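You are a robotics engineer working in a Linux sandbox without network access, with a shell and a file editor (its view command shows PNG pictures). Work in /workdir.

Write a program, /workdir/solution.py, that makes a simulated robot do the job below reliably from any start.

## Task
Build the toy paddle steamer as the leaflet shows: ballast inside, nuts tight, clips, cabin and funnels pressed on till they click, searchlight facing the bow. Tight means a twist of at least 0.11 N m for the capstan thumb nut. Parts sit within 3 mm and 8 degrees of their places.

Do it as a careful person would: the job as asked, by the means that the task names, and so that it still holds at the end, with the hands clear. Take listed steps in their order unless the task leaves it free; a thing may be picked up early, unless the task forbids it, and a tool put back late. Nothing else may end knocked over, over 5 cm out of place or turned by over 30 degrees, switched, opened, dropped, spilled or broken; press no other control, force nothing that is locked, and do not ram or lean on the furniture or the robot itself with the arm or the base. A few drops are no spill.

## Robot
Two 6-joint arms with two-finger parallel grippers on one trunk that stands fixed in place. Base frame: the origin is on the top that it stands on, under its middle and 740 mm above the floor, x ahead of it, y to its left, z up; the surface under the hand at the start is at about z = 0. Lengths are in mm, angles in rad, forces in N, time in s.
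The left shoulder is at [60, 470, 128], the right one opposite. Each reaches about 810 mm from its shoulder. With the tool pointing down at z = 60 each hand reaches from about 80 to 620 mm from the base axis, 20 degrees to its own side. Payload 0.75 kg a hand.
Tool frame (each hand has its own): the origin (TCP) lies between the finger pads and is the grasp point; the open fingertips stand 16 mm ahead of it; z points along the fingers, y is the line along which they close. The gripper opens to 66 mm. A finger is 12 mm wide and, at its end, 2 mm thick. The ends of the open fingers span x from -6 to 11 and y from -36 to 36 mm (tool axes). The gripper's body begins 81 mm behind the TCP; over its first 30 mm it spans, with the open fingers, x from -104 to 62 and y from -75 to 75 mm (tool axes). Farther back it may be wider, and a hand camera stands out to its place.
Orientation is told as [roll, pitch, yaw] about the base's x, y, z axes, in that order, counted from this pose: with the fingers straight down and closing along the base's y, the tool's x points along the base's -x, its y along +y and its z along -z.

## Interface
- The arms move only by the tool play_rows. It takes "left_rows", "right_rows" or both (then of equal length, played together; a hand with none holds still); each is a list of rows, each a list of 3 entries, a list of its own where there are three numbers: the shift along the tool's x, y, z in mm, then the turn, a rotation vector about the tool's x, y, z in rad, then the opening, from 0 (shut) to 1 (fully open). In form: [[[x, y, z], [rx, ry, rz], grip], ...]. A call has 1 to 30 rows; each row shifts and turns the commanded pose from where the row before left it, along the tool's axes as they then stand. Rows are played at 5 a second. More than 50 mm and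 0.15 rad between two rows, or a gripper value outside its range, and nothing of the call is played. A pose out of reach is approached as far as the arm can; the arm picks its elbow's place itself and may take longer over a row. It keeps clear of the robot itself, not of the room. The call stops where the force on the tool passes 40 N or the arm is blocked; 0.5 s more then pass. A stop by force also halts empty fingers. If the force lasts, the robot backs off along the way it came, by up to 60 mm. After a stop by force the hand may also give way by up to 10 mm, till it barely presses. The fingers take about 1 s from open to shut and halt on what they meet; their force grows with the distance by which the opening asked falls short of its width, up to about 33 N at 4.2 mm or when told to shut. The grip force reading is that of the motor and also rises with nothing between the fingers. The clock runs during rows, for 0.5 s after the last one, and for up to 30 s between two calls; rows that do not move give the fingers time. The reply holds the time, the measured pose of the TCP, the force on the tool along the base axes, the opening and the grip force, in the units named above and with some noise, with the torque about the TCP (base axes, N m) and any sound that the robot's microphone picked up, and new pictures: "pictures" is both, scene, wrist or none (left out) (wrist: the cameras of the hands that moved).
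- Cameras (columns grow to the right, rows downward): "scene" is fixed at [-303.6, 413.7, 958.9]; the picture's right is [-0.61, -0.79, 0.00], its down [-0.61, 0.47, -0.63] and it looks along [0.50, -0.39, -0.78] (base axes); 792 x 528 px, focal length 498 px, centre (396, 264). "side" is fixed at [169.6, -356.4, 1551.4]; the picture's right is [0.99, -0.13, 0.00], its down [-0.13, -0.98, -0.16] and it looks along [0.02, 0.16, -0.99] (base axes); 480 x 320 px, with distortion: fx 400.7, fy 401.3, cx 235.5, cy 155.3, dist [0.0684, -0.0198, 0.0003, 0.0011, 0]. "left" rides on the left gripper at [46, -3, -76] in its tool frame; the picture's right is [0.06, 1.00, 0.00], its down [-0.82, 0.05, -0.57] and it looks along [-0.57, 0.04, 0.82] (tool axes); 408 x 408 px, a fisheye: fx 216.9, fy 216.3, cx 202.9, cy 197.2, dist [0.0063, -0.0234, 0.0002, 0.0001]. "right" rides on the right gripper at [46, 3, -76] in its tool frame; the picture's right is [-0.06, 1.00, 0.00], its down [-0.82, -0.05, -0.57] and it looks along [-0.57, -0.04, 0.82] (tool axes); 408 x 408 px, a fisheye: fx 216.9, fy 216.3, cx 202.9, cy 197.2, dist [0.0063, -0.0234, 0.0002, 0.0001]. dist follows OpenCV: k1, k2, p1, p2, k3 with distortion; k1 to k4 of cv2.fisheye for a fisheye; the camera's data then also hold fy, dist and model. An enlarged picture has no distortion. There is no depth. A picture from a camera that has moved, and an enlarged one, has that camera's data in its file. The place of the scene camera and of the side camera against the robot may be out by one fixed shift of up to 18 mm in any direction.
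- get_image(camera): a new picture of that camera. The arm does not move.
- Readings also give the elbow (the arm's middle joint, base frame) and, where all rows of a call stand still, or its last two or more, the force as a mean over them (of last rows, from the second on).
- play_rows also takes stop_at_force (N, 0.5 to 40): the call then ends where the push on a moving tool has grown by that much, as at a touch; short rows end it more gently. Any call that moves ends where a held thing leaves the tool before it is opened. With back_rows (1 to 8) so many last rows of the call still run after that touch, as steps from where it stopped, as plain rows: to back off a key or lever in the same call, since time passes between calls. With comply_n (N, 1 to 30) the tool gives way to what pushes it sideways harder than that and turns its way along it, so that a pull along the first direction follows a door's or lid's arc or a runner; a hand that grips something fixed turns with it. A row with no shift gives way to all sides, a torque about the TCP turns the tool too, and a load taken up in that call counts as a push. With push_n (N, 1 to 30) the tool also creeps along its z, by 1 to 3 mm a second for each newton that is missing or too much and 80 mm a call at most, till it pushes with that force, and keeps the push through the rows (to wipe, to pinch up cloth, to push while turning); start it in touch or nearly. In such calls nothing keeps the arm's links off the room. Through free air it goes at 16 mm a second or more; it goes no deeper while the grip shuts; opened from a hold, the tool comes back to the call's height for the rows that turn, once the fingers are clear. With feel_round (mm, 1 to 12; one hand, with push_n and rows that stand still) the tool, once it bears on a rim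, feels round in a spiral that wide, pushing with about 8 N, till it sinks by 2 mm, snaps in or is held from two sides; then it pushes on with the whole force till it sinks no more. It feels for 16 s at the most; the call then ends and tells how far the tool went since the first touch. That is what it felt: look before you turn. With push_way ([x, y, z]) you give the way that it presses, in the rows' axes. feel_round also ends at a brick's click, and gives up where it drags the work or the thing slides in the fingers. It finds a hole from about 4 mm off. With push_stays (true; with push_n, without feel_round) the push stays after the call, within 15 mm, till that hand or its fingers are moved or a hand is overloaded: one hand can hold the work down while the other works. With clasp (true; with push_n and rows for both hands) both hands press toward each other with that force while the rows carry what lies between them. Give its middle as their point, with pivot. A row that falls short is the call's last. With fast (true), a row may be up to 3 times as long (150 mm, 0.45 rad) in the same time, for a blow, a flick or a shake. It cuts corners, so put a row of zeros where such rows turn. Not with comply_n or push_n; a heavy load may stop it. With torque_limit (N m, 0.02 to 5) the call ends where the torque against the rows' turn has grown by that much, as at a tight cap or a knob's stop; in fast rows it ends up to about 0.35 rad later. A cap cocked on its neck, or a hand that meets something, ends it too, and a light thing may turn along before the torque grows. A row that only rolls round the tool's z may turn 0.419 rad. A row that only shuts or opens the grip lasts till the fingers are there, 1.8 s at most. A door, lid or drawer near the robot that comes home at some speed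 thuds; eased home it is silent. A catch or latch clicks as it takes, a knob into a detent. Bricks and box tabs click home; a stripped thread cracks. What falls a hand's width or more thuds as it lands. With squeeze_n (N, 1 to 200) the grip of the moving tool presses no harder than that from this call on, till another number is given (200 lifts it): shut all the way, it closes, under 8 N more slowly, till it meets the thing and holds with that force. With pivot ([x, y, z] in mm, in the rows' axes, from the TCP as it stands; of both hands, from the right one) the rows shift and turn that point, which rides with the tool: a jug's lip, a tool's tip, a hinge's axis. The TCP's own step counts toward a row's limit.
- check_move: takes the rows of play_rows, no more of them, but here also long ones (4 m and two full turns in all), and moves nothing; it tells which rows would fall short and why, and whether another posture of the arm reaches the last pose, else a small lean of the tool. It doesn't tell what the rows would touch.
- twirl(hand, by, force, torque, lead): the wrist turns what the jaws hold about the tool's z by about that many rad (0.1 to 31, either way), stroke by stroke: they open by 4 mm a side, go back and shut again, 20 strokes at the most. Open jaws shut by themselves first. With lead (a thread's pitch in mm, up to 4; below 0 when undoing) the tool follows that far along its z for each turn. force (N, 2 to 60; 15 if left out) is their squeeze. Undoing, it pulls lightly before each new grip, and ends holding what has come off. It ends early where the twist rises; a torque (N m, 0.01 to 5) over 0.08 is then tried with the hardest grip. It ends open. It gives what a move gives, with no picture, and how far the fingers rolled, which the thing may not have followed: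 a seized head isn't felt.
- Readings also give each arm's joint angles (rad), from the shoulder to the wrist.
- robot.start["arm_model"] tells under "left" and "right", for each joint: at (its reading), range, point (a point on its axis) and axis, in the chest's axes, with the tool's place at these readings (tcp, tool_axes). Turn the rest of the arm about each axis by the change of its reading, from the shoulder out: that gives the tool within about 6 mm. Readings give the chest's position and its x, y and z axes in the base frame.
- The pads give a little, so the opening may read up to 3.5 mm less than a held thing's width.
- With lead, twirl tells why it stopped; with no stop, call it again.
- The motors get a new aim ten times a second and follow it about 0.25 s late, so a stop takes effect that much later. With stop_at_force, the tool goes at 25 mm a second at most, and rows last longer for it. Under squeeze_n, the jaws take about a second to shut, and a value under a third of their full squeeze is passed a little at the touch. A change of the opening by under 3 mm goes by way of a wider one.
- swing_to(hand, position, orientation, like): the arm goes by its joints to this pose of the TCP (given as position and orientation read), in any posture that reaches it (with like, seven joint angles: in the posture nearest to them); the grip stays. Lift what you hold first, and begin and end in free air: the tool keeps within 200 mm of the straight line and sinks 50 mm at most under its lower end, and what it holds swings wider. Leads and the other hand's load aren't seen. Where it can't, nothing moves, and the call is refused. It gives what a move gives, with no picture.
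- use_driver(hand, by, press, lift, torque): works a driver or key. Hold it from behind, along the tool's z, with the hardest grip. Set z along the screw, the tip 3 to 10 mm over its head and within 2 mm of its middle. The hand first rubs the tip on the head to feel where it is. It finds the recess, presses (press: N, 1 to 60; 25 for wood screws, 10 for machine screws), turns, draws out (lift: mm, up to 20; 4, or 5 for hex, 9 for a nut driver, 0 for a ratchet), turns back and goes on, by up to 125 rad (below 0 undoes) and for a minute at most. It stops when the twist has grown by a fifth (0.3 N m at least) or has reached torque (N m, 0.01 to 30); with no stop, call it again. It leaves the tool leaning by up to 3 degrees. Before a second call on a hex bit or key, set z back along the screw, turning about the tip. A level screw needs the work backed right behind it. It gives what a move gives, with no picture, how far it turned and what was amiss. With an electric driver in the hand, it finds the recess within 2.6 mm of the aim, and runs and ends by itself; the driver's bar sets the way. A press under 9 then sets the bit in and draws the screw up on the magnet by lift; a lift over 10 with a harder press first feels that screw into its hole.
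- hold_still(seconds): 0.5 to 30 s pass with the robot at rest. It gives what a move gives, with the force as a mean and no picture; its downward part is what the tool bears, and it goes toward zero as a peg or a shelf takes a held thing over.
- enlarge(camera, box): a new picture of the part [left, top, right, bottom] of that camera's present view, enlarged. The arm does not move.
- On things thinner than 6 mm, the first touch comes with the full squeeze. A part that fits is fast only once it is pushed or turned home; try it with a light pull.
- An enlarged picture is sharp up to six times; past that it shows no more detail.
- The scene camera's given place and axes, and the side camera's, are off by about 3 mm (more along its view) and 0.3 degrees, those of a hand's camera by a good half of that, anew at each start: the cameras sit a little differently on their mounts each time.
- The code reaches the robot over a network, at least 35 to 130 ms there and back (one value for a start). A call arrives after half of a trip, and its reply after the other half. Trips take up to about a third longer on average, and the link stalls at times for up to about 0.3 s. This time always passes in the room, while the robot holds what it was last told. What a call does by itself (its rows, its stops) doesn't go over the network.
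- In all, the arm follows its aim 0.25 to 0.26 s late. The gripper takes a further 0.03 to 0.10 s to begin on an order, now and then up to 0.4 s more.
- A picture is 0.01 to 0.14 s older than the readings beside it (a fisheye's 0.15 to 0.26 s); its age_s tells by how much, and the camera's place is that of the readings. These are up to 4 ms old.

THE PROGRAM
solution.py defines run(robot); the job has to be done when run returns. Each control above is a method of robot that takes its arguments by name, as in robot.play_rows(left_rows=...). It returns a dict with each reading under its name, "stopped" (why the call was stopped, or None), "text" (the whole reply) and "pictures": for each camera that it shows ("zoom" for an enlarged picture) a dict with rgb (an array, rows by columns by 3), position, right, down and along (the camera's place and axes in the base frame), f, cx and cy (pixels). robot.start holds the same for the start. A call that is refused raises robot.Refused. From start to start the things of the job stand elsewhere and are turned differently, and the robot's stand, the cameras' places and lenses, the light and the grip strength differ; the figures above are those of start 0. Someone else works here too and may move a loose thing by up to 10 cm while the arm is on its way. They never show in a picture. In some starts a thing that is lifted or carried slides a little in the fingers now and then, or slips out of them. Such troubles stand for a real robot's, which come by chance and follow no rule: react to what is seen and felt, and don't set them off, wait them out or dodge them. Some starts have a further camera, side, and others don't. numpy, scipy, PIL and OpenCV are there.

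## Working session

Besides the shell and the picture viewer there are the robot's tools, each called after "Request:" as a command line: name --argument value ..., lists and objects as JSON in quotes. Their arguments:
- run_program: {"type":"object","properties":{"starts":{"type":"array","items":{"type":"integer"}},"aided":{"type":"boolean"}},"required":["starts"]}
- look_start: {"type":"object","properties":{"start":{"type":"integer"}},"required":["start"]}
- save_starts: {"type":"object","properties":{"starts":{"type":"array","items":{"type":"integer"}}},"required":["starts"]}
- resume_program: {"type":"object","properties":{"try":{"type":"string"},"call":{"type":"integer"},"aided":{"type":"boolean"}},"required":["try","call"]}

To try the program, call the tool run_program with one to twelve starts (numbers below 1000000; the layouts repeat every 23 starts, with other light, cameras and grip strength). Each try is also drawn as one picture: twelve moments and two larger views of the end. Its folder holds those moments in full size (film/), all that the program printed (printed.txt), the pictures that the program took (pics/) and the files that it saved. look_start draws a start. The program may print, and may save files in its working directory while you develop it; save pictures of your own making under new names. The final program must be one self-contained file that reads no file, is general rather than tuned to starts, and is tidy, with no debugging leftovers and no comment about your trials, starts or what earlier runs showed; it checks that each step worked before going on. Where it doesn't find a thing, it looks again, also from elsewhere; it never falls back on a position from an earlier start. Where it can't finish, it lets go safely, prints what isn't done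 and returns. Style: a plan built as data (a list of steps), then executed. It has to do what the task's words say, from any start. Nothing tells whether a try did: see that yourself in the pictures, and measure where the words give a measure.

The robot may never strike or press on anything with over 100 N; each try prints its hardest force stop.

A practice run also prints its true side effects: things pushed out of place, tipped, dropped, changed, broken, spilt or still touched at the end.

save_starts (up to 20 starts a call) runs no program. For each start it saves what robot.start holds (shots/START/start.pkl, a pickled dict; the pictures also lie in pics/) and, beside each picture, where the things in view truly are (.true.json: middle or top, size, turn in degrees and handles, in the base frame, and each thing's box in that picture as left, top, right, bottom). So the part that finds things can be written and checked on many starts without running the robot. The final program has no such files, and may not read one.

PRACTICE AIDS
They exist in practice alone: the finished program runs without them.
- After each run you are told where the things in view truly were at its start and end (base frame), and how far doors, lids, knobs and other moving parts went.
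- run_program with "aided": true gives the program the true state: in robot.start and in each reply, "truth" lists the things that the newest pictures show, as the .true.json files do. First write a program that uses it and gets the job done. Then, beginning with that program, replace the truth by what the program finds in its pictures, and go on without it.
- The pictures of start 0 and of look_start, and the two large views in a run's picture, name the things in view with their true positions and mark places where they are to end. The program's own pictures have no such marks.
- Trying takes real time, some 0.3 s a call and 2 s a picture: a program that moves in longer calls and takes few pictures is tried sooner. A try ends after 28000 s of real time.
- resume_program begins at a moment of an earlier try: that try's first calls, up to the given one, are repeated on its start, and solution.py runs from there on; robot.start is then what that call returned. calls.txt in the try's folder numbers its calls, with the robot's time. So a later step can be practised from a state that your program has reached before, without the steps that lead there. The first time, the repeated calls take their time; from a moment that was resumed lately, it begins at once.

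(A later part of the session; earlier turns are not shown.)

```bash
cd /workdir; cat src/d_arm.py src/e_search.py
```

```text
# ---------------------------------------------------------------- arms

STIFFNESS = np.array([43.0, 80.0, 80.0, 10.0, 30.0, 8.0]) * 1000   # N mm per rad, joint by joint
SLACK = np.array([1.2, 16.0, 6.0, 1.2, 2.2, 2.0]) / 1000           # half of each joint's friction band, rad
OFFSET_SPREAD = np.array([1.0, 2.0, 2.0, 3.0, 3.0, 3.0]) * DEG          # how far the joints may be from their readings
FULL_OPENING = 66.0


class Trouble(Exception):
    """A step cannot go on as planned."""


class Lost(Trouble):
    """The part has left the fingers."""


def turned(axis, angles):
    c, s = np.cos(angles), np.sin(angles)
    R = np.zeros(np.shape(angles) + (3, 3))
    i, j = (axis + 1) % 3, (axis + 2) % 3
    R[..., axis, axis], R[..., i, i], R[..., j, j], R[..., j, i], R[..., i, j] = 1, c, c, s, -s
    return R


class Chain:
    """Base turn, two links and a roll-pitch-roll wrist. All joints at zero point straight up."""

    def __init__(self, model, chest, tool):
        used = [i for i, axis in enumerate(model["axis"]) if norm(np.array(axis)) > 0.5]
        points = apply(chest, np.array(model["point"])[used])
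        self.shoulder = points[1]
        self.upper, self.fore = norm(points[2] - points[1]), norm(points[4] - points[2])
        self.hand = norm(apply(chest, model["tcp"]) - points[4])
        rest = np.array(model["at"])[used]
        signs = np.sign(np.sum(self.jacobian(self.solve(tool))[3:].T * np.array(model["axis"])[used], axis=1))
        q = self.solve(tool, signs * rest)
        limits = q[:, None] + signs[:, None] * (np.array(model["range"])[used] - rest[:, None])
        self.low, self.high = limits.min(axis=1), limits.max(axis=1)
        self.joints = lambda readings: q + signs * (np.array(readings)[used] - rest)

    def frames(self, q):
        """Each joint's axes after its turn, and the elbow, wrist and tool points."""
        axes = [turned(2, q[..., 0])]
        for i, axis in enumerate((1, 1, 2, 1, 2), 1):
            axes.append(axes[-1] @ turned(axis, q[..., i]))
        elbow = self.shoulder + self.upper * axes[1][..., 2]
        wrist = elbow + self.fore * axes[2][..., 2]
        return axes, elbow, wrist, wrist + self.hand * axes[5][..., 2]

    def forward(self, q):
        axes, _, _, tip = self.frames(q)
        T = np.zeros(q.shape[:-1] + (4, 4))
        T[..., :3, :3], T[..., :3, 3], T[..., 3, 3] = axes[5], tip, 1
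        return T

    def jacobian(self, q, point=None):
        axes, elbow, wrist, tip = self.frames(q)
        spins = np.array([R[:, k] for R, k in zip(axes, (2, 1, 1, 2, 1, 2))])
        pivots = np.array([self.shoulder, self.shoulder, elbow, wrist, wrist, wrist])
        return np.c_[np.cross(spins, (tip if point is None else point) - pivots), spins].T

    def solve(self, T, near=None):
        """Joint angles for tool poses, elbow up; not a number where they are out of reach."""
        w = T[..., :3, 3] - self.hand * T[..., :3, 2] - self.shoulder
        cosine = (np.sum(w ** 2, axis=-1) - self.upper ** 2 - self.fore ** 2) / (2 * self.upper * self.fore)
        bend = np.where(np.abs(cosine) < 1, np.arccos(np.clip(cosine, -1, 1)), np.nan)
        turn = np.arctan2(w[..., 1], w[..., 0])
        lean = (np.arctan2(np.hypot(w[..., 0], w[..., 1]), w[..., 2])
                - np.arctan2(self.fore * np.sin(bend), self.upper + self.fore * cosine))
        R = np.swapaxes(turned(2, turn) @ turned(1, lean + bend), -1, -2) @ T[..., :3, :3]
        q = np.stack([turn, lean, bend, np.arctan2(R[..., 1, 2], R[..., 0, 2]),
                      np.arccos(np.clip(R[..., 2, 2], -1, 1)), np.arctan2(R[..., 2, 1], -R[..., 2, 0])], axis=-1)
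        return q if near is None else near + wrap(q - near)

    def room(self, q):
        """How far the joints are from their limits and from stretched postures, in rad; below 0 if beyond."""
        room = np.minimum(q - np.maximum(self.low, [-9, -9, 0.2, -1.6, 0.2, -9]),
                          np.minimum(self.high, [9, 9, 9, 1.6, 9, 9]) - q).min(axis=-1)
        return np.nan_to_num(room, nan=-1.0)


def between(A, B, count):
    """Poses along the straight way from A to B, without A."""
    step = gap(A, B)
    return np.array([nudged(A, step * k / count) for k in range(1, count + 1)])


class Arm:
    """One arm. Poses and joint angles are the true ones as far as the offsets are known."""

    def __init__(self, robot, side):
        self.robot, self.side, start = robot, side, robot.start
        chest = pose(start["chest position"], np.array(start["chest axes"]).T)
        self.chain = Chain(start["arm_model"][side], chest, self.told_pose(start))
        self.lens = View(start["pictures"][side])
        self.told_mount = inv(self.told_pose(start)) @ self.lens.T
        self.mount = self.told_mount.copy()
        self.offsets = np.zeros(6)
        self.opening, self.heard, self.wood = 1.0, "", None
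        self.read(start)
        self.forget_aim()

    def told_pose(self, reply):
        axes = Rotation.from_euler("xyz", reply[self.side + "_orientation"]).as_matrix() @ DOWNWARD
        return pose(reply[self.side + "_position"], axes)

    def read(self, reply):
        angles = self.chain.joints(reply[self.side + "_joint angles"])
        solved = self.chain.solve(self.told_pose(reply), angles)
        self.told = solved if np.all(np.abs(solved - angles) < 0.05) else angles
        self.width = reply[self.side + "_gripper_width"]
        self.force = np.array(reply.get(self.side + "_mean force", reply[self.side + "_force"]))
        self.reply = reply
        self.heard += reply.get("text", "")

    @property
    def q(self):
        return self.told + self.offsets

    @property
    def tool(self):
        return self.chain.forward(self.q)

    def wound_up(self):
        """How far the motors' aim lies beyond the first three joints, from the force they report."""
        wrist = self.chain.frames(self.told)[2]
        return -self.chain.jacobian(self.told, wrist)[:3].T @ self.force / STIFFNESS

    def forget_aim(self):
        """After a stop the motors' aim is no longer the one sent: reckon it anew."""
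        self.aim = self.told + self.wound_up()
        self.edges = np.array([-SLACK, SLACK])
        self.heading = np.zeros(6)

    def send(self, aims, rest=1, **options):
        """Play the motors' aims, one a row where the row limits allow it. Returns why it stopped, if it did."""
        rows, before = [], self.chain.forward(self.aim)
        for T in self.chain.forward(np.array(aims)):
            step = gap(before, T)
            count = int(max(norm(step[:3]) / 49, norm(step[3:]) / 0.147)) + 1
            for after in between(before, T, count):
                row = inv(before) @ after
                rows.append([row[:3, 3].tolist(), rotvec(row).tolist(), self.opening])
                before = after
        rows += [[[0, 0, 0], [0, 0, 0], self.opening]] * rest
        self.aim = np.array(aims[-1])
        for first in range(0, len(rows), 30):
            self.read(self.robot.play_rows(**{self.side + "_rows": rows[first:first + 30]}, **options))
            if self.reply["stopped"]:
                self.forget_aim()
                return self.reply["stopped"]
        if np.any(np.abs(self.aim - self.told - self.wound_up()) > 0.15):
            self.forget_aim()
        return None

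    def follow(self, path, rest=1, free=True):
        """Go along joint angles, always aiming past them by the friction that is in the way."""
        path, start = np.array(path) - self.offsets, self.told
        heading, lead, aims, turns = self.heading, self.aim - self.told, [], np.zeros(6, bool)
        moving = np.zeros(6, bool)
        for before, after in zip([start, *path], path):
            ahead = (after if len(path) > 12 else path[-1]) - before
            now = np.abs(ahead) > 0.0003
            turns = np.where(now, np.sign(ahead) != heading, turns) | (turns & (len(path) <= 12))
            heading = np.where(now, np.sign(ahead), heading)
            lead = np.where(now, np.where(heading > 0, self.edges[1], self.edges[0]), lead)
            moving |= now
            if not aims and turns.any():
                aims.append(start + lead)
            aims.append(after + lead)
        self.heading = heading
        stopped = self.send(aims, rest)
        if free and not stopped and self.heading.any():
            self.learn_friction(moving, turns & (np.abs(path[-1] - start) < 0.06))
        return stopped

    def learn_friction(self, moved, turned_back):
        """A joint that has just moved rests at one edge of its friction band."""
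        for j in np.flatnonzero(moved):
            this = int(self.heading[j] > 0)
            change = self.aim[j] - self.told[j] - self.edges[this, j]
            width = self.edges[1, j] - self.edges[0, j] + self.heading[j] * change * turned_back[j]
            self.edges[this, j] += change
            self.edges[1 - this, j] = self.edges[this, j] - self.heading[j] * np.clip(width, 0.6 * SLACK[j], 3 * SLACK[j])

    def line(self, T, speed=150.0, rest=2, free=True):
        step = gap(self.tool, T)
        count = int(max(norm(step[:3]), 300 * norm(step[3:])) / (0.2 * speed)) + 1
        path = self.chain.solve(between(self.tool, T, count), self.q)
        if self.chain.room(path[-1]) < -0.1 or np.isnan(path).any():
            raise Trouble("a pose is out of reach")
        return self.follow(path, rest, free)

    def settle(self, T, within=1.2, speed=60.0, tries=3):
        """Bring the tool to a pose, correcting until the readings agree."""
        for _ in range(tries):
            if self.line(T, speed, rest=3):
                raise Trouble("the arm was stopped on its way")
            miss = gap(self.tool, T)
            if max(norm(miss[:3]), 80 * norm(miss[3:])) < within:
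                break

    def nudge(self, step, point, rest=3):
        """Move the motors' aim so that the tool would shift, and turn about a point, by this step."""
        self.heading = np.zeros(6)
        return self.send([self.aim + np.linalg.solve(self.chain.jacobian(self.q, point), step)], rest)

    def relax(self):
        """Take the aim of the shoulder and elbow into the middle of their friction, where they do not creep."""
        middle = self.told + self.edges.mean(axis=0)
        self.send([self.aim + (middle - self.aim) * [0, 1, 0.5, 0, 0, 0]], rest=2)

    def way_down(self, point):
        """How a point of the tool moves per mm that it sinks when the shoulder alone turns, and that turn."""
        swing = self.chain.jacobian(self.q, point)[:3, 1]
        return swing / -swing[2], -1 / swing[2]

    def dip(self, point, depth, rest=3):
        """Lower a point of the tool by the shoulder alone: with the other joints at rest it strays least."""
        aims = np.tile(self.aim, (int(depth / 5) + 2, 1))
        aims[:, 1] = self.told[1] + self.edges[1, 1] + np.linspace(0, depth, len(aims)) * self.way_down(point)[1]
        self.heading[1] = 1
        return self.send(aims, rest)

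    def pressing(self, point, force):
        """The motors' aim at which the tool, resting as it is, pushes with a force at a point."""
        lead = self.chain.jacobian(self.q, point)[:3].T @ force / STIFFNESS
        return self.told + self.edges.mean(axis=0) + lead + np.clip(lead, -SLACK, SLACK)

    def press(self, point, newtons, rest=3):
        self.heading = np.zeros(6)
        return self.send(np.linspace(self.aim, self.pressing(point, -newtons * UP), 5)[1:], rest)

    def ease(self):
        """Stop pushing, and stay."""
        self.heading = np.zeros(6)
        self.send(np.linspace(self.aim, self.told + self.edges.mean(axis=0), 3)[1:])

    def grip(self, width, **options):
        self.opening = float(np.clip(width / FULL_OPENING, 0, 1))
        self.send([self.aim], **options)

    def camera(self, q=None):
        return self.chain.forward(self.q if q is None else q) @ self.mount

    def fingers(self):
        return [(mesh, self.tool @ at(y=side * self.width / 2)) for mesh, side in zip(FINGERS, (1, -1))]

    def placed(self, picture):
        view = View(picture, self.wood)
        view.told = self.chain.solve(view.T @ inv(self.told_mount), self.told)
        view.T, view.fingers = self.camera(view.told + self.offsets), self.fingers()
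        return view

    def look(self, points=None, margin=6.0):
        """A picture of the hand's camera: the whole of it, or enlarged round some points."""
        self.lens.T = self.camera()
        box = None if points is None else self.lens.box(points, margin)
        if box is None or box[2] - box[0] > 0.75 * self.lens.size[0]:
            return self.placed(self.robot.get_image(camera=self.side)["pictures"][self.side])
        return self.placed(self.robot.enlarge(camera=self.side, box=box)["pictures"]["zoom"])


# ---------------------------------------------------------------- finding things in pictures

class Thing:
    """Something on the table at pose T. A fitted part also has its place in the boat's frame."""

    def __init__(self, name, T, score=1.0):
        self.name, self.mesh, self.T, self.score = name, MESHES[name], T, score
        self.place = None

    @property
    def body(self):
        return self.mesh, self.T

    @property
    def screen(self):
        """The body as it hides others; a tray is sunk a little, lest its floor hide what stands on it."""
        return self.mesh, lifted(self.T, -3.5 if self.name.endswith("tray") else 0)

    @property
    def middle(self):
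        return apply(self.T, self.mesh.middle)

    def distance(self, points):
        """From points to the boxes round this thing; below 0 inside."""
        local = apply(inv(self.T), points)[..., None, :]
        out = np.maximum(self.mesh.boxes[:, 0] - local, local - self.mesh.boxes[:, 1])
        return (norm(np.maximum(out, 0)) + np.minimum(out.max(axis=-1), 0)).min(axis=-1)

    def overlaps(self, other):
        return any(np.mean(a.distance(apply(b.T, b.mesh.spots[:60])) < -1.5) > 0.15 for a, b in ((self, other), (other, self)))


def floor_level(point, things):
    for thing in things:
        if thing.name.endswith("tray") and np.all(np.abs(apply(inv(thing.T), point)[:2]) < (151, 136)):
            return 4.0
    return 0.0


def turnings(name):
    """Upright attitudes of a kind of thing that look different."""
    order = KINDS[name].order
    if name in ("leaflet", "hull tray", "fittings tray"):
        return [at(yaw=a * DEG) for a in range(-20, 21, 5)]
    return [at(yaw=a * DEG) for a in np.arange(0, 360 / order, 7.5)] if order else [at()]


def places_to_try(view, name, things, screens, region):
    """Points at the height of the thing's middle round which the picture shows its paint."""
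    kind, mesh = KINDS[name], MESHES[name]
    grid = TABLE.reshape(-1, 3) + mesh.middle[2] * UP
    if region is not None:
        grid = grid[norm(grid[:, :2] - region[0][:2]) < region[1]]
    grid = grid[view.shows(view.project(grid), 0)]
    if not len(grid):
        return grid
    small = view.cache.setdefault("small", view.shrunk(np.median([view.scale(p) for p in grid[::97]]) / 0.7))
    pixels, scale = small.project(grid), small.scale(np.median(grid, axis=0))
    paint = small.paint(kind.paint)
    if kind.paint == "black":
        size = 2 * int(22 * scale) + 1
        paint = paint - cv2.morphologyEx(paint, cv2.MORPH_OPEN, np.ones((size, size)))
    if kind.paint == "tan":
        size = 2 * int(90 * scale) + 1
        paint = paint * np.minimum(3 * cv2.blur(small.paint("grey"), (size, size)), 1)
    size = 2 * int(np.ptp(mesh.points, axis=0).min() / 4 * scale) + 1
    grid = grid[sample(cv2.blur(paint, (size, size)), pixels) > 0.4]
    if kind.paint in ("white", "steel"):
        size = 2 * int(mesh.radius / 2 * scale) + 1
        grid = grid[sample(cv2.blur(sum(edge_maps(small)), (size, size)), small.project(grid)) > 0.12]
    return grid[in_sight(view, grid, screens)]


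def judge(view, name, T, screens, belief=firmness(8, 2, 1.5, 8)):
    """Fit a guess to the picture; the thing's score tells how well edges and paint agree."""
    mesh = MESHES[name]
    middle, grain = apply(T, mesh.middle), max(mesh.radius / 25, 0.8)
    part = view.crop(middle, mesh.radius + 4 * grain).shrunk(view.scale(middle) * grain / 2.5)
    fit = Fit([part], alone(mesh), T, belief, screens=screens, reach=(2.5 * grain, grain), count=200)
    paint, share = paint_match(part, mesh, fit.T, screens)
    if KINDS[name].paint in ("red", "yellow", "black"):
        paint *= 1 - 0.7 * spill(part, mesh, fit.T, KINDS[name].paint)
    return Thing(name, fit.T, min(fit.support, fit.all_round, 1.0) * paint * min(share / 0.6, 1.0))


def hunt(view, name, things, screens=(), region=None, attitudes=None):
    """Likely poses of a kind of thing in a view, apart from the things that are known."""
    mesh, found = MESHES[name], []
    screens = list(screens) + [thing.screen for thing in things]
    seeds = places_to_try(view, name, things, screens, region)
    while len(seeds):
        reach = max(0.09 * norm(seeds[0] - view.T[:3, 3]), mesh.radius)
        near = seeds[norm(seeds - seeds[0]) < 1.6 * reach]
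        middle = (near.min(axis=0) + near.max(axis=0)) / 2
        radius = np.abs(near - middle).max() + 0.3 * mesh.radius + 4
        seeds = seeds[norm(seeds - seeds[0]) >= 1.6 * reach]
        poses = []
        for A in attitudes or turnings(name):
            points = apply(A, mesh.points)
            foot = np.r_[apply(A, mesh.middle)[:2], points[:, 2].min()]
            poses.append(at(*middle[:2], floor_level(middle, things) + KINDS[name].perch) @ at(*-foot) @ A)
        for rank in slide(view, mesh, poses, radius, peaks=2 if radius > mesh.radius else 1, rivals=3):
            tried = [judge(view, name, T, screens) for score, T in rank if score > max(0.1, 0.7 * rank[0][0])]
            found += sorted(tried, key=lambda thing: -thing.score)[:1]
    kept = []
    for thing in sorted(found, key=lambda thing: -thing.score):
        if not any(norm(thing.middle - other.middle) < mesh.radius for other in kept) \
                and not any(thing.overlaps(other) for other in things if not other.name.endswith("tray")):
            kept.append(thing)
    return kept
```

```bash
cd /workdir; cat src/f_bench.py src/g_survey.py src/j_plan.py
```

```text
# ---------------------------------------------------------------- what is where, and the ways round it

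POSTS = np.array([(0, 0, 52, 45), (0, 0, 42, 100), (-15, 0, 24, 500),      # the robot's own: x, y, radius, top
                  (60, 470, 112, 25), (60, 470, 75, 190), (60, -470, 112, 25), (60, -470, 75, 190)], float)
WALLS = np.array([745.0, 735.0])
SURE = 0.68
LEANS = np.array([0, 10, -10, 20, -20, 30, -30, 40, -40, 50, -50]) * DEG


def hand_balls(opening):
    """Balls (x, y, z, radius in the tool's frame) that cover the hand."""
    sections = [(16.7, -1.5, 9, 0, 1, 0), (9, -4.5, 10.5, 0.7, 5, 0.3), (0, -8, 12, 1.5, 10, 1), (-10, -11, 13, 3, 15, 2),
                (-23, -15, 15, 5, 21, 3), (-38, -22, 25, 6, 24, 4), (-55, -28, 28, 7, 28, 6)]
    fingers = [(x, side * (opening / 2 + y), z, r) for z, x0, x1, y0, y1, r in sections
               for x in np.linspace(x0, x1, 3 if z > -20 else 4) for y in (y0, y1) for side in (1, -1)]
    body = [(x, y, -89, 14) for x in np.linspace(-27, 54, 5) for y in np.linspace(-67, 67, 8)]
    bump = [(x, y, -97, 16) for x in (-50, -72, -94) for y in (-18, 0, 18)]
    return np.array(fingers + body + bump + [(52, 0, -84, 22), (0, 0, -135, 50), (0, 0, -200, 45)])


def grasp_pose(name, yaw, lean):
    """The tool's pose in the frame of a part that it holds."""
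    kind = KINDS[name]
    pad = 0.0 if name == "nut" else 3.0
    return at(kind.x, 0, kind.height, yaw) @ pose(axes=rot([0, lean, 0]) @ DOWNWARD) @ at(-pad, 0, kind.deep - FINGER_LENGTH)


def roomy_opening(name):
    return min(KINDS[name].width + (8 if name == "ballast" else 11), FULL_OPENING)


def variants(name):
    """Turns about z that leave a part as it is."""
    order = 24 if name == "crown" else KINDS[name].order or 24
    return np.array([at(yaw=k * 2 * PI / order) for k in range(order)])


class Bench:
    """The things on the table, and which of its cells have been seen bare."""

    def __init__(self):
        self.things = []
        self.bare = np.zeros(TABLE.shape[:2], bool)
        self.clutter = np.full(TABLE.shape[:2], 999.0, np.float32)

    def named(self, name):
        return [thing for thing in self.things if thing.name == name]

    def loose(self):
        return [thing for thing in self.things if thing.name in PARTS and thing.place is None]

    def screens(self, without=()):
        return [thing.screen for thing in self.things if thing not in without and thing.score >= 0.5]

    def wanted(self):
        return [name for name in PARTS if sum(thing.score >= SURE for thing in self.named(name)) < KINDS[name].count]

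    def search(self, view, screens=(), region=None, names=None):
        """Look for the parts that are missing or in doubt, large ones first; the likeliest are kept."""
        names = self.wanted() if names is None else names
        for group in (PARTS[:4], PARTS[4:]):
            sure = [thing for thing in self.things if thing.score >= SURE]
            found = [thing for name in group if name in names for thing in hunt(view, name, sure, screens, region)]
            doubtful = [thing for thing in self.things if thing.score < SURE]
            self.things = sure
            for thing in sorted(found + doubtful, key=lambda thing: -thing.score):
                if thing.score > 0.4 and len(self.named(thing.name)) < KINDS[thing.name].count and not any(
                        thing.overlaps(other) for other in self.things if not other.name.endswith("tray")):
                    self.things.append(thing)

    def mark_bare(self, view, screens=()):
        on_tray = np.zeros(self.bare.shape, bool)
        for tray in self.named("hull tray") + self.named("fittings tray"):
            on_tray |= np.all(np.abs(apply(inv(tray.T), TABLE)[..., :2]) < (156, 141), axis=-1)
        small = view.shrunk(view.size[0] / 800)
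        pixels = small.project(TABLE)
        wood, grey = (sample(small.paint(name), pixels) > 0.3 for name in ("wood", "grey"))
        bare = (wood | (grey & on_tray & (sample(small.paint("black"), pixels) < 0.9))) & small.shows(pixels)
        bare &= norm(TABLE - view.T[:3, 3]) < 2 * view.T[2, 3]
        bare[bare] = in_sight(view, TABLE[bare], screens)
        self.bare |= bare

    def unexplained(self, margin, least):
        """Patches, at least so many cells wide, that were neither seen bare nor lie at a known thing."""
        cells = ~self.bare & (self.clearance(TABLE + UP * 12, trays=False, clutter=False, doubts=False) > margin)
        return cv2.morphologyEx(cells.astype(np.uint8), cv2.MORPH_OPEN, np.ones((least, least))) > 0

    def mark_clutter(self):
        """Whatever else stands at the back of the table is taken to be tall."""
        taken = self.unexplained(25, 6) & (TABLE[..., 0] > 590)
        self.clutter = 5 * cv2.distanceTransform((~taken).astype(np.uint8), cv2.DIST_L2, 3)

    def clearance(self, points, without=(), trays=True, clutter=True, doubts=True):
        """The distance from points to the nearest thing, post or wall; exact up to 60 mm."""
        flat = points.reshape(-1, 3)
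        room = np.minimum(WALLS[0] - flat[:, 0], WALLS[1] - np.abs(flat[:, 1]))
        for x, y, radius, top in POSTS:
            room = np.minimum(room, np.maximum(np.hypot(flat[:, 0] - x, flat[:, 1] - y) - radius, flat[:, 2] - top))
        if clutter:
            cells = (flat[:, 1::-1] - TABLE[0, 0, 1::-1]) / 5
            room = np.minimum(room, np.maximum(sample(self.clutter, cells) - 5, flat[:, 2] - 170))
        for thing in self.things:
            if thing in without or (thing.name.endswith("tray") and not trays) or (thing.score < SURE and not doubts):
                continue
            local = apply(inv(thing.T), flat)
            low, high = thing.mesh.boxes[:, 0].min(axis=0), thing.mesh.boxes[:, 1].max(axis=0)
            near = np.flatnonzero(norm(np.maximum(np.maximum(low - local, local - high), 0)) < np.minimum(room, 60))
            room[near] = np.minimum(room[near], thing.distance(flat[near]))
        return room.reshape(points.shape[:-1])

    def margins(self, tools, balls, without=()):
        """For each tool pose, the room that each ball has."""
        points = balls[:, :3] @ np.swapaxes(tools[..., :3, :3], -1, -2) + tools[..., None, :3, 3]
        return np.minimum(self.clearance(points, without), points[..., 2] + 2) - balls[:, 3]

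    def costs(self, arm, tools, opening, rise, without=()):
        """How awkward it is to come down onto each tool pose: near the joints' limits, or near things."""
        tools = np.array(tools)
        flat = tools.reshape(-1, 4, 4)
        stages = np.repeat(flat[:, None], 3, axis=1)
        stages[..., 2, 3] += [0, min(rise, 25), rise]
        q = arm.chain.solve(stages)
        room = arm.chain.room(q).min(axis=1)
        cost = np.where(room > 0.03, (np.maximum(0.3 - room, 0) / 0.15) ** 2, np.inf)
        fit = np.flatnonzero(np.isfinite(cost))
        if len(fit):
            balls = hand_balls(opening)
            margin = self.margins(stages[fit, :2], balls, without).min(axis=1)
            wanted = 3 + 0.7 * np.minimum(balls[:, 3], 10)
            cost[fit] += np.sum(0.4 * np.clip(1 - margin / wanted, 0, 1) ** 2 + 3 * np.maximum(-margin, 0), axis=1)
            cost[fit] += 0.03 * q[fit, 0, 5] ** 2
        return cost.reshape(tools.shape[:-2])

    def grasp_costs(self, arm, name, T, rise, without=(), leans=LEANS):
        """Costs by lean and yaw of holding a part at pose T."""
        grasps = np.array([[grasp_pose(name, yaw, lean) for yaw in KINDS[name].yaws] for lean in leans])
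        return self.costs(arm, T @ grasps, roomy_opening(name), rise, without) + (leans[:, None] / (20 * DEG)) ** 2

    def route(self, arm, goal, load=None):
        """Joint angles from here to the goal, as low as leaves room for the hand and what it carries."""
        balls = hand_balls(FULL_OPENING)[::2]
        balls = balls if load is None else np.r_[balls, load]
        start, best = arm.q, None
        ends = self.margins(arm.chain.forward(np.array([start, goal])), balls).min(axis=1)
        for height, pull_in in itertools.product((0, 150, 190, 230, 270, 310, 350), (1.0, 0.8)):
            corners = [start, raised(arm.chain, start, height, pull_in), raised(arm.chain, goal, height, pull_in), goal]
            legs = [steps(arm.chain, a, b) for a, b in zip(corners, corners[1:])]
            tools = arm.chain.forward(np.concatenate([steps(arm.chain, a, b, 0.5) for a, b in zip(corners, corners[1:])]))
            away = norm(tools[:, None, :2, 3] - arm.chain.forward(np.array([start, goal]))[:, :2, 3])
            lowest = (tools[:, 2:3, :3] @ balls[:, :3].T)[:, 0].min(axis=1) + tools[:, 2, 3]
            needed = np.minimum(np.min(ends - 4 + 0.5 * away, axis=1), 25)
            spare = min(np.min(self.margins(tools, balls).min(axis=1) - needed),
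                        np.min(lowest - np.minimum(1.2 * away.min(axis=1), 100)))
            if best is None or spare > best[0]:
                best = spare, np.concatenate([np.r_[leg, leg[-1:]] for leg in legs if norm(leg[-1] - start) > 1e-6] or legs)
            if spare >= 0:
                break
        if best[0] < -20:
            raise Trouble("there is no clear way for the arm")
        return best[1]

    def viewpoints(self, arm, point, distance, leans=(0, 15, -15, 30, -30, 45, -45)):
        """Joint angles from which the hand's camera sees a point beyond the fingertips, and their leans."""
        turns = [(yaw, lean * DEG) for lean in leans for yaw in np.arange(16) * PI / 8]
        stand_off = at(*(-arm.mount[:3, 3] - distance * unit(np.array([-0.08, 0, 1]))))
        tools = np.array([at(*point, yaw) @ pose(axes=rot([0, lean, 0]) @ DOWNWARD) @ stand_off for yaw, lean in turns])
        q = arm.chain.solve(tools)
        fit = np.flatnonzero(arm.chain.room(q) > 0.08)
        fit = fit[self.margins(tools[fit], hand_balls(FULL_OPENING)).min(axis=1) > 30] if len(fit) else fit
        return q[fit], np.abs(turns)[fit, 1]

    def relay_spots(self, thing, arms):
        """Bare places on the table, clear of things, that these arms reach; the best first."""
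        grid = TABLE[16:110:2, ::2].reshape(-1, 3)
        radius = norm(thing.mesh.points[:, :2]).max()
        unseen = cv2.distanceTransform((~self.unexplained(10, 4)).astype(np.uint8), cv2.DIST_L2, 3)[16:110:2, ::2].ravel() * 5
        levels = np.zeros(len(grid))
        for tray in self.named("hull tray") + self.named("fittings tray"):
            levels[np.all(np.abs(apply(inv(tray.T), grid)[:, :2]) < (151, 136), axis=1)] = 4
        grid = grid + levels[:, None] * UP
        level = Bench()
        level.things = [other for other in self.things if other is not thing]
        room = np.minimum(level.side_room(grid), unseen) - radius
        reach = np.array([norm(grid[:, :2] - arm.chain.shoulder[:2]) for arm in arms])
        worth = np.minimum(room, 45) - 0.4 * np.maximum(reach.max(axis=0) - 490, 0) - 0.4 * np.maximum(260 - reach.min(axis=0), 0)
        worth = worth - 0.01 * norm(grid - thing.T[:3, 3]) - 1000 * (room < 6)
        spots = []
        while len(spots) < 5 and worth.max() > -100:
            spots.append(grid[np.argmax(worth)])
            worth[norm(grid - spots[-1]) < 45] = -1000
        return spots

    def side_room(self, points):
        """The level distance from points on a floor to whatever stands on it."""
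        room = np.min([np.hypot(points[:, 0] - x, points[:, 1] - y) - radius for x, y, radius, _ in POSTS], axis=0)
        for thing in self.things:
            boxes = thing.mesh.boxes[thing.mesh.boxes[:, 1, 2] > 5] if thing.name.endswith("tray") else thing.mesh.boxes
            local = apply(inv(thing.T), points)[:, None, :2]
            out = np.maximum(np.maximum(boxes[:, 0, :2] - local, local - boxes[:, 1, :2]), 0)
            room = np.minimum(room, norm(out).min(axis=1))
        return room


def raised(chain, q, height, pull_in):
    """The posture with the tool lifted to a height, drawn towards the shoulder as far as asked or needed."""
    T = chain.forward(q)
    if T[2, 3] >= height and pull_in == 1:
        return q
    out = (T[:3, 3] - chain.shoulder) * [1, 1, 0]
    for share in np.arange(pull_in if norm(out) > 350 else 1.0, 0.5, -0.04):
        lift = chain.solve(pose(T[:3, 3] - (1 - share) * out + max(height - T[2, 3], 0) * UP, T[:3, :3]), q)
        if chain.room(lift) > min(chain.room(q), 0.1) - 0.03:
            return lift
    return q - [0, 0.3, 0, 0, 0, 0]


def steps(chain, a, b, share=1.0):
    """Joint angles from a to b, without a, no farther apart than a share of the longest row."""
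    tools = chain.forward(np.linspace(a, b, 9))
    length = max(norm(np.diff(tools[:, :3, 3], axis=0)).max() / 44, norm(np.diff(tools[:, :3, :3], axis=0).reshape(8, 9)).max() / 0.195)
    return np.linspace(a, b, int(8 * length / share) + 2)[1:]


# ---------------------------------------------------------------- survey and calibration

class Calibration:
    """The arms' joint offsets and the hull's pose that best explain what the hands' cameras saw of the hull."""

    def __init__(self, arms, hull):
        self.arms, self.hull, self.guess = arms, hull, hull.T
        self.sightings, self.unknowns = [], np.zeros(6 * len(arms) + 3)
        self.mounts = {arm: firmness(1.5, 1.5, 0.15, 0.15) for arm in arms}

    def fit_mount(self, arm, view):
        """Where the camera sits on the hand, from the open fingertips in its picture."""
        tips = [(mesh, inv(arm.mount) @ at(y=side * FULL_OPENING / 2)) for mesh, side in zip(FINGERTIPS, (1, -1))]
        view = copy.copy(view)
        view.T = arm.mount
        fit = Fit([view], tips, arm.mount, self.mounts[arm], reach=(4, 3, 2, 1, 0.7))
        if fit.support > 0.8:
            arm.mount = arm.mount @ inv(fit.T) @ arm.mount
            self.mounts[arm] = self.mounts[arm] + fit.information * 0.2

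    def add(self, arm, view):
        self.fit_mount(arm, view)
        view.T = arm.camera(view.told + arm.offsets)
        for spread in (0, 4, 8):
            turns = [view.T @ pose(axes=rot([x, y, 0])) @ inv(view.T) for x, y in circle(spread * DEG, 1 + 2 * spread)]
            fit = max((Fit([view], alone(self.hull.mesh), turn @ self.hull.T, firmness(40, 20, 6, 10), screens=view.fingers,
                           reach=(14, 10, 7, 5, 3, 2, 1.5), count=250) for turn in turns), key=lambda fit: fit.support)
            if fit.support > 0.8:
                break
        if fit.support < 0.7 or fit.seen < 100:
            return False
        lever = np.linalg.inv(np.eye(6) + np.pad(np.cross(np.eye(3), view.T[:3, 3] - fit.T[:3, 3]), ((0, 3), (3, 0))))
        spread = 3 * lever @ np.linalg.inv(fit.information + firmness(40, 20, 6, 10)) @ lever.T
        spread += np.linalg.inv(firmness(0.5, 0.5, 0.15, 0.15))
        self.sightings.append((arm, view.told, inv(fit.T) @ view.T, np.linalg.inv(np.linalg.cholesky(spread))))
        self.solve()
        return True

    def misses(self, unknowns):
        hull = nudged(self.guess, np.r_[unknowns[-3:-1], 0, 0, 0, unknowns[-1]])
        offsets = dict(zip(self.arms, unknowns[:-3].reshape(-1, 6)))
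        misses = [weigh @ gap(hull @ camera, arm.camera(told + offsets[arm])) for arm, told, camera, weigh in self.sightings]
        misses = [miss / (1 + np.mean(miss ** 2) / 9) ** 0.25 for miss in misses]
        return np.concatenate(misses + [unknowns / np.r_[np.tile(OFFSET_SPREAD, len(self.arms)), 12, 12, 0.5 * DEG]])

    def solve(self):
        self.unknowns = least_squares(self.misses, self.unknowns, x_scale="jac").x
        self.hull.T = nudged(self.guess, np.r_[self.unknowns[-3:-1], 0, 0, 0, self.unknowns[-1]])
        for arm, offsets in zip(self.arms, self.unknowns[:-3].reshape(-1, 6)):
            arm.offsets = offsets


# ---------------------------------------------------------------- the leaflet

SEARCH = [(0, 0), (0.9, 0), (-0.9, 0), (0, 0.8), (0, -0.8), (1.7, 0), (-1.7, 0)]   # mm along the tool's x and y

# Each part goes on an earlier one: its seat in that one's frame, how deep they engage, and how it is made fast.
Step = collections.namedtuple("Step", "label name on seat depth finish")
PLAN = [
    Step("ballast", "ballast", "hull", at(15, 0, 7), 5, "lay"),
    Step("paddle wheel", "paddle wheel", "hull", at(-135.5, 0, 6.3), 11, "lay"),
    Step("port clip", "clip", "hull", at(-135.5, 47, 31.3), 11.3, "click"),
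    Step("starboard clip", "clip", "hull", at(-135.5, -47, 31.3), 11.3, "click"),
    Step("deck", "deck", "hull", at(39, 0, 40), 17.4, "lay"),
    Step("port life ring", "life ring", "deck", at(-109, 35, 4), 11.8, "lay"),
    Step("starboard life ring", "life ring", "deck", at(-109, -35, 4), 11.8, "lay"),
    Step("stern nut", "nut", "hull", at(-68.2, 0, 44), 13.4, "screw"),
    Step("bow nut", "nut", "hull", at(98.3, 0, 44), 13.4, "screw"),
    Step("cabin", "cabin", "deck", at(-28.8, 0, 4), 11, "click"),
    Step("port funnel", "funnel", "cabin", at(36, 17, 32.6), 12.4, "click"),
    Step("starboard funnel", "funnel", "cabin", at(36, -17, 32.6), 12.4, "click"),
    Step("wheelhouse", "wheelhouse", "cabin", at(-28, 0, 32.6), 8.2, "lay"),
    Step("port crown", "crown", "port funnel", at(z=65.5), 8.5, "lay"),
    Step("starboard crown", "crown", "starboard funnel", at(z=65.5), 8.5, "lay"),
    Step("roof", "roof", "wheelhouse", at(z=21), 7, "lay"),
    Step("mast", "mast", "deck", at(107, 0, 4), 17, "lay"),
    Step("searchlight", "searchlight", "roof", at(z=11), 10, "lay"),
    Step("basket", "basket", "mast", at(z=50), 54, "lay"),
    Step("pennant", "pennant", "mast", at(z=82), 22, "lay"),
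]
```

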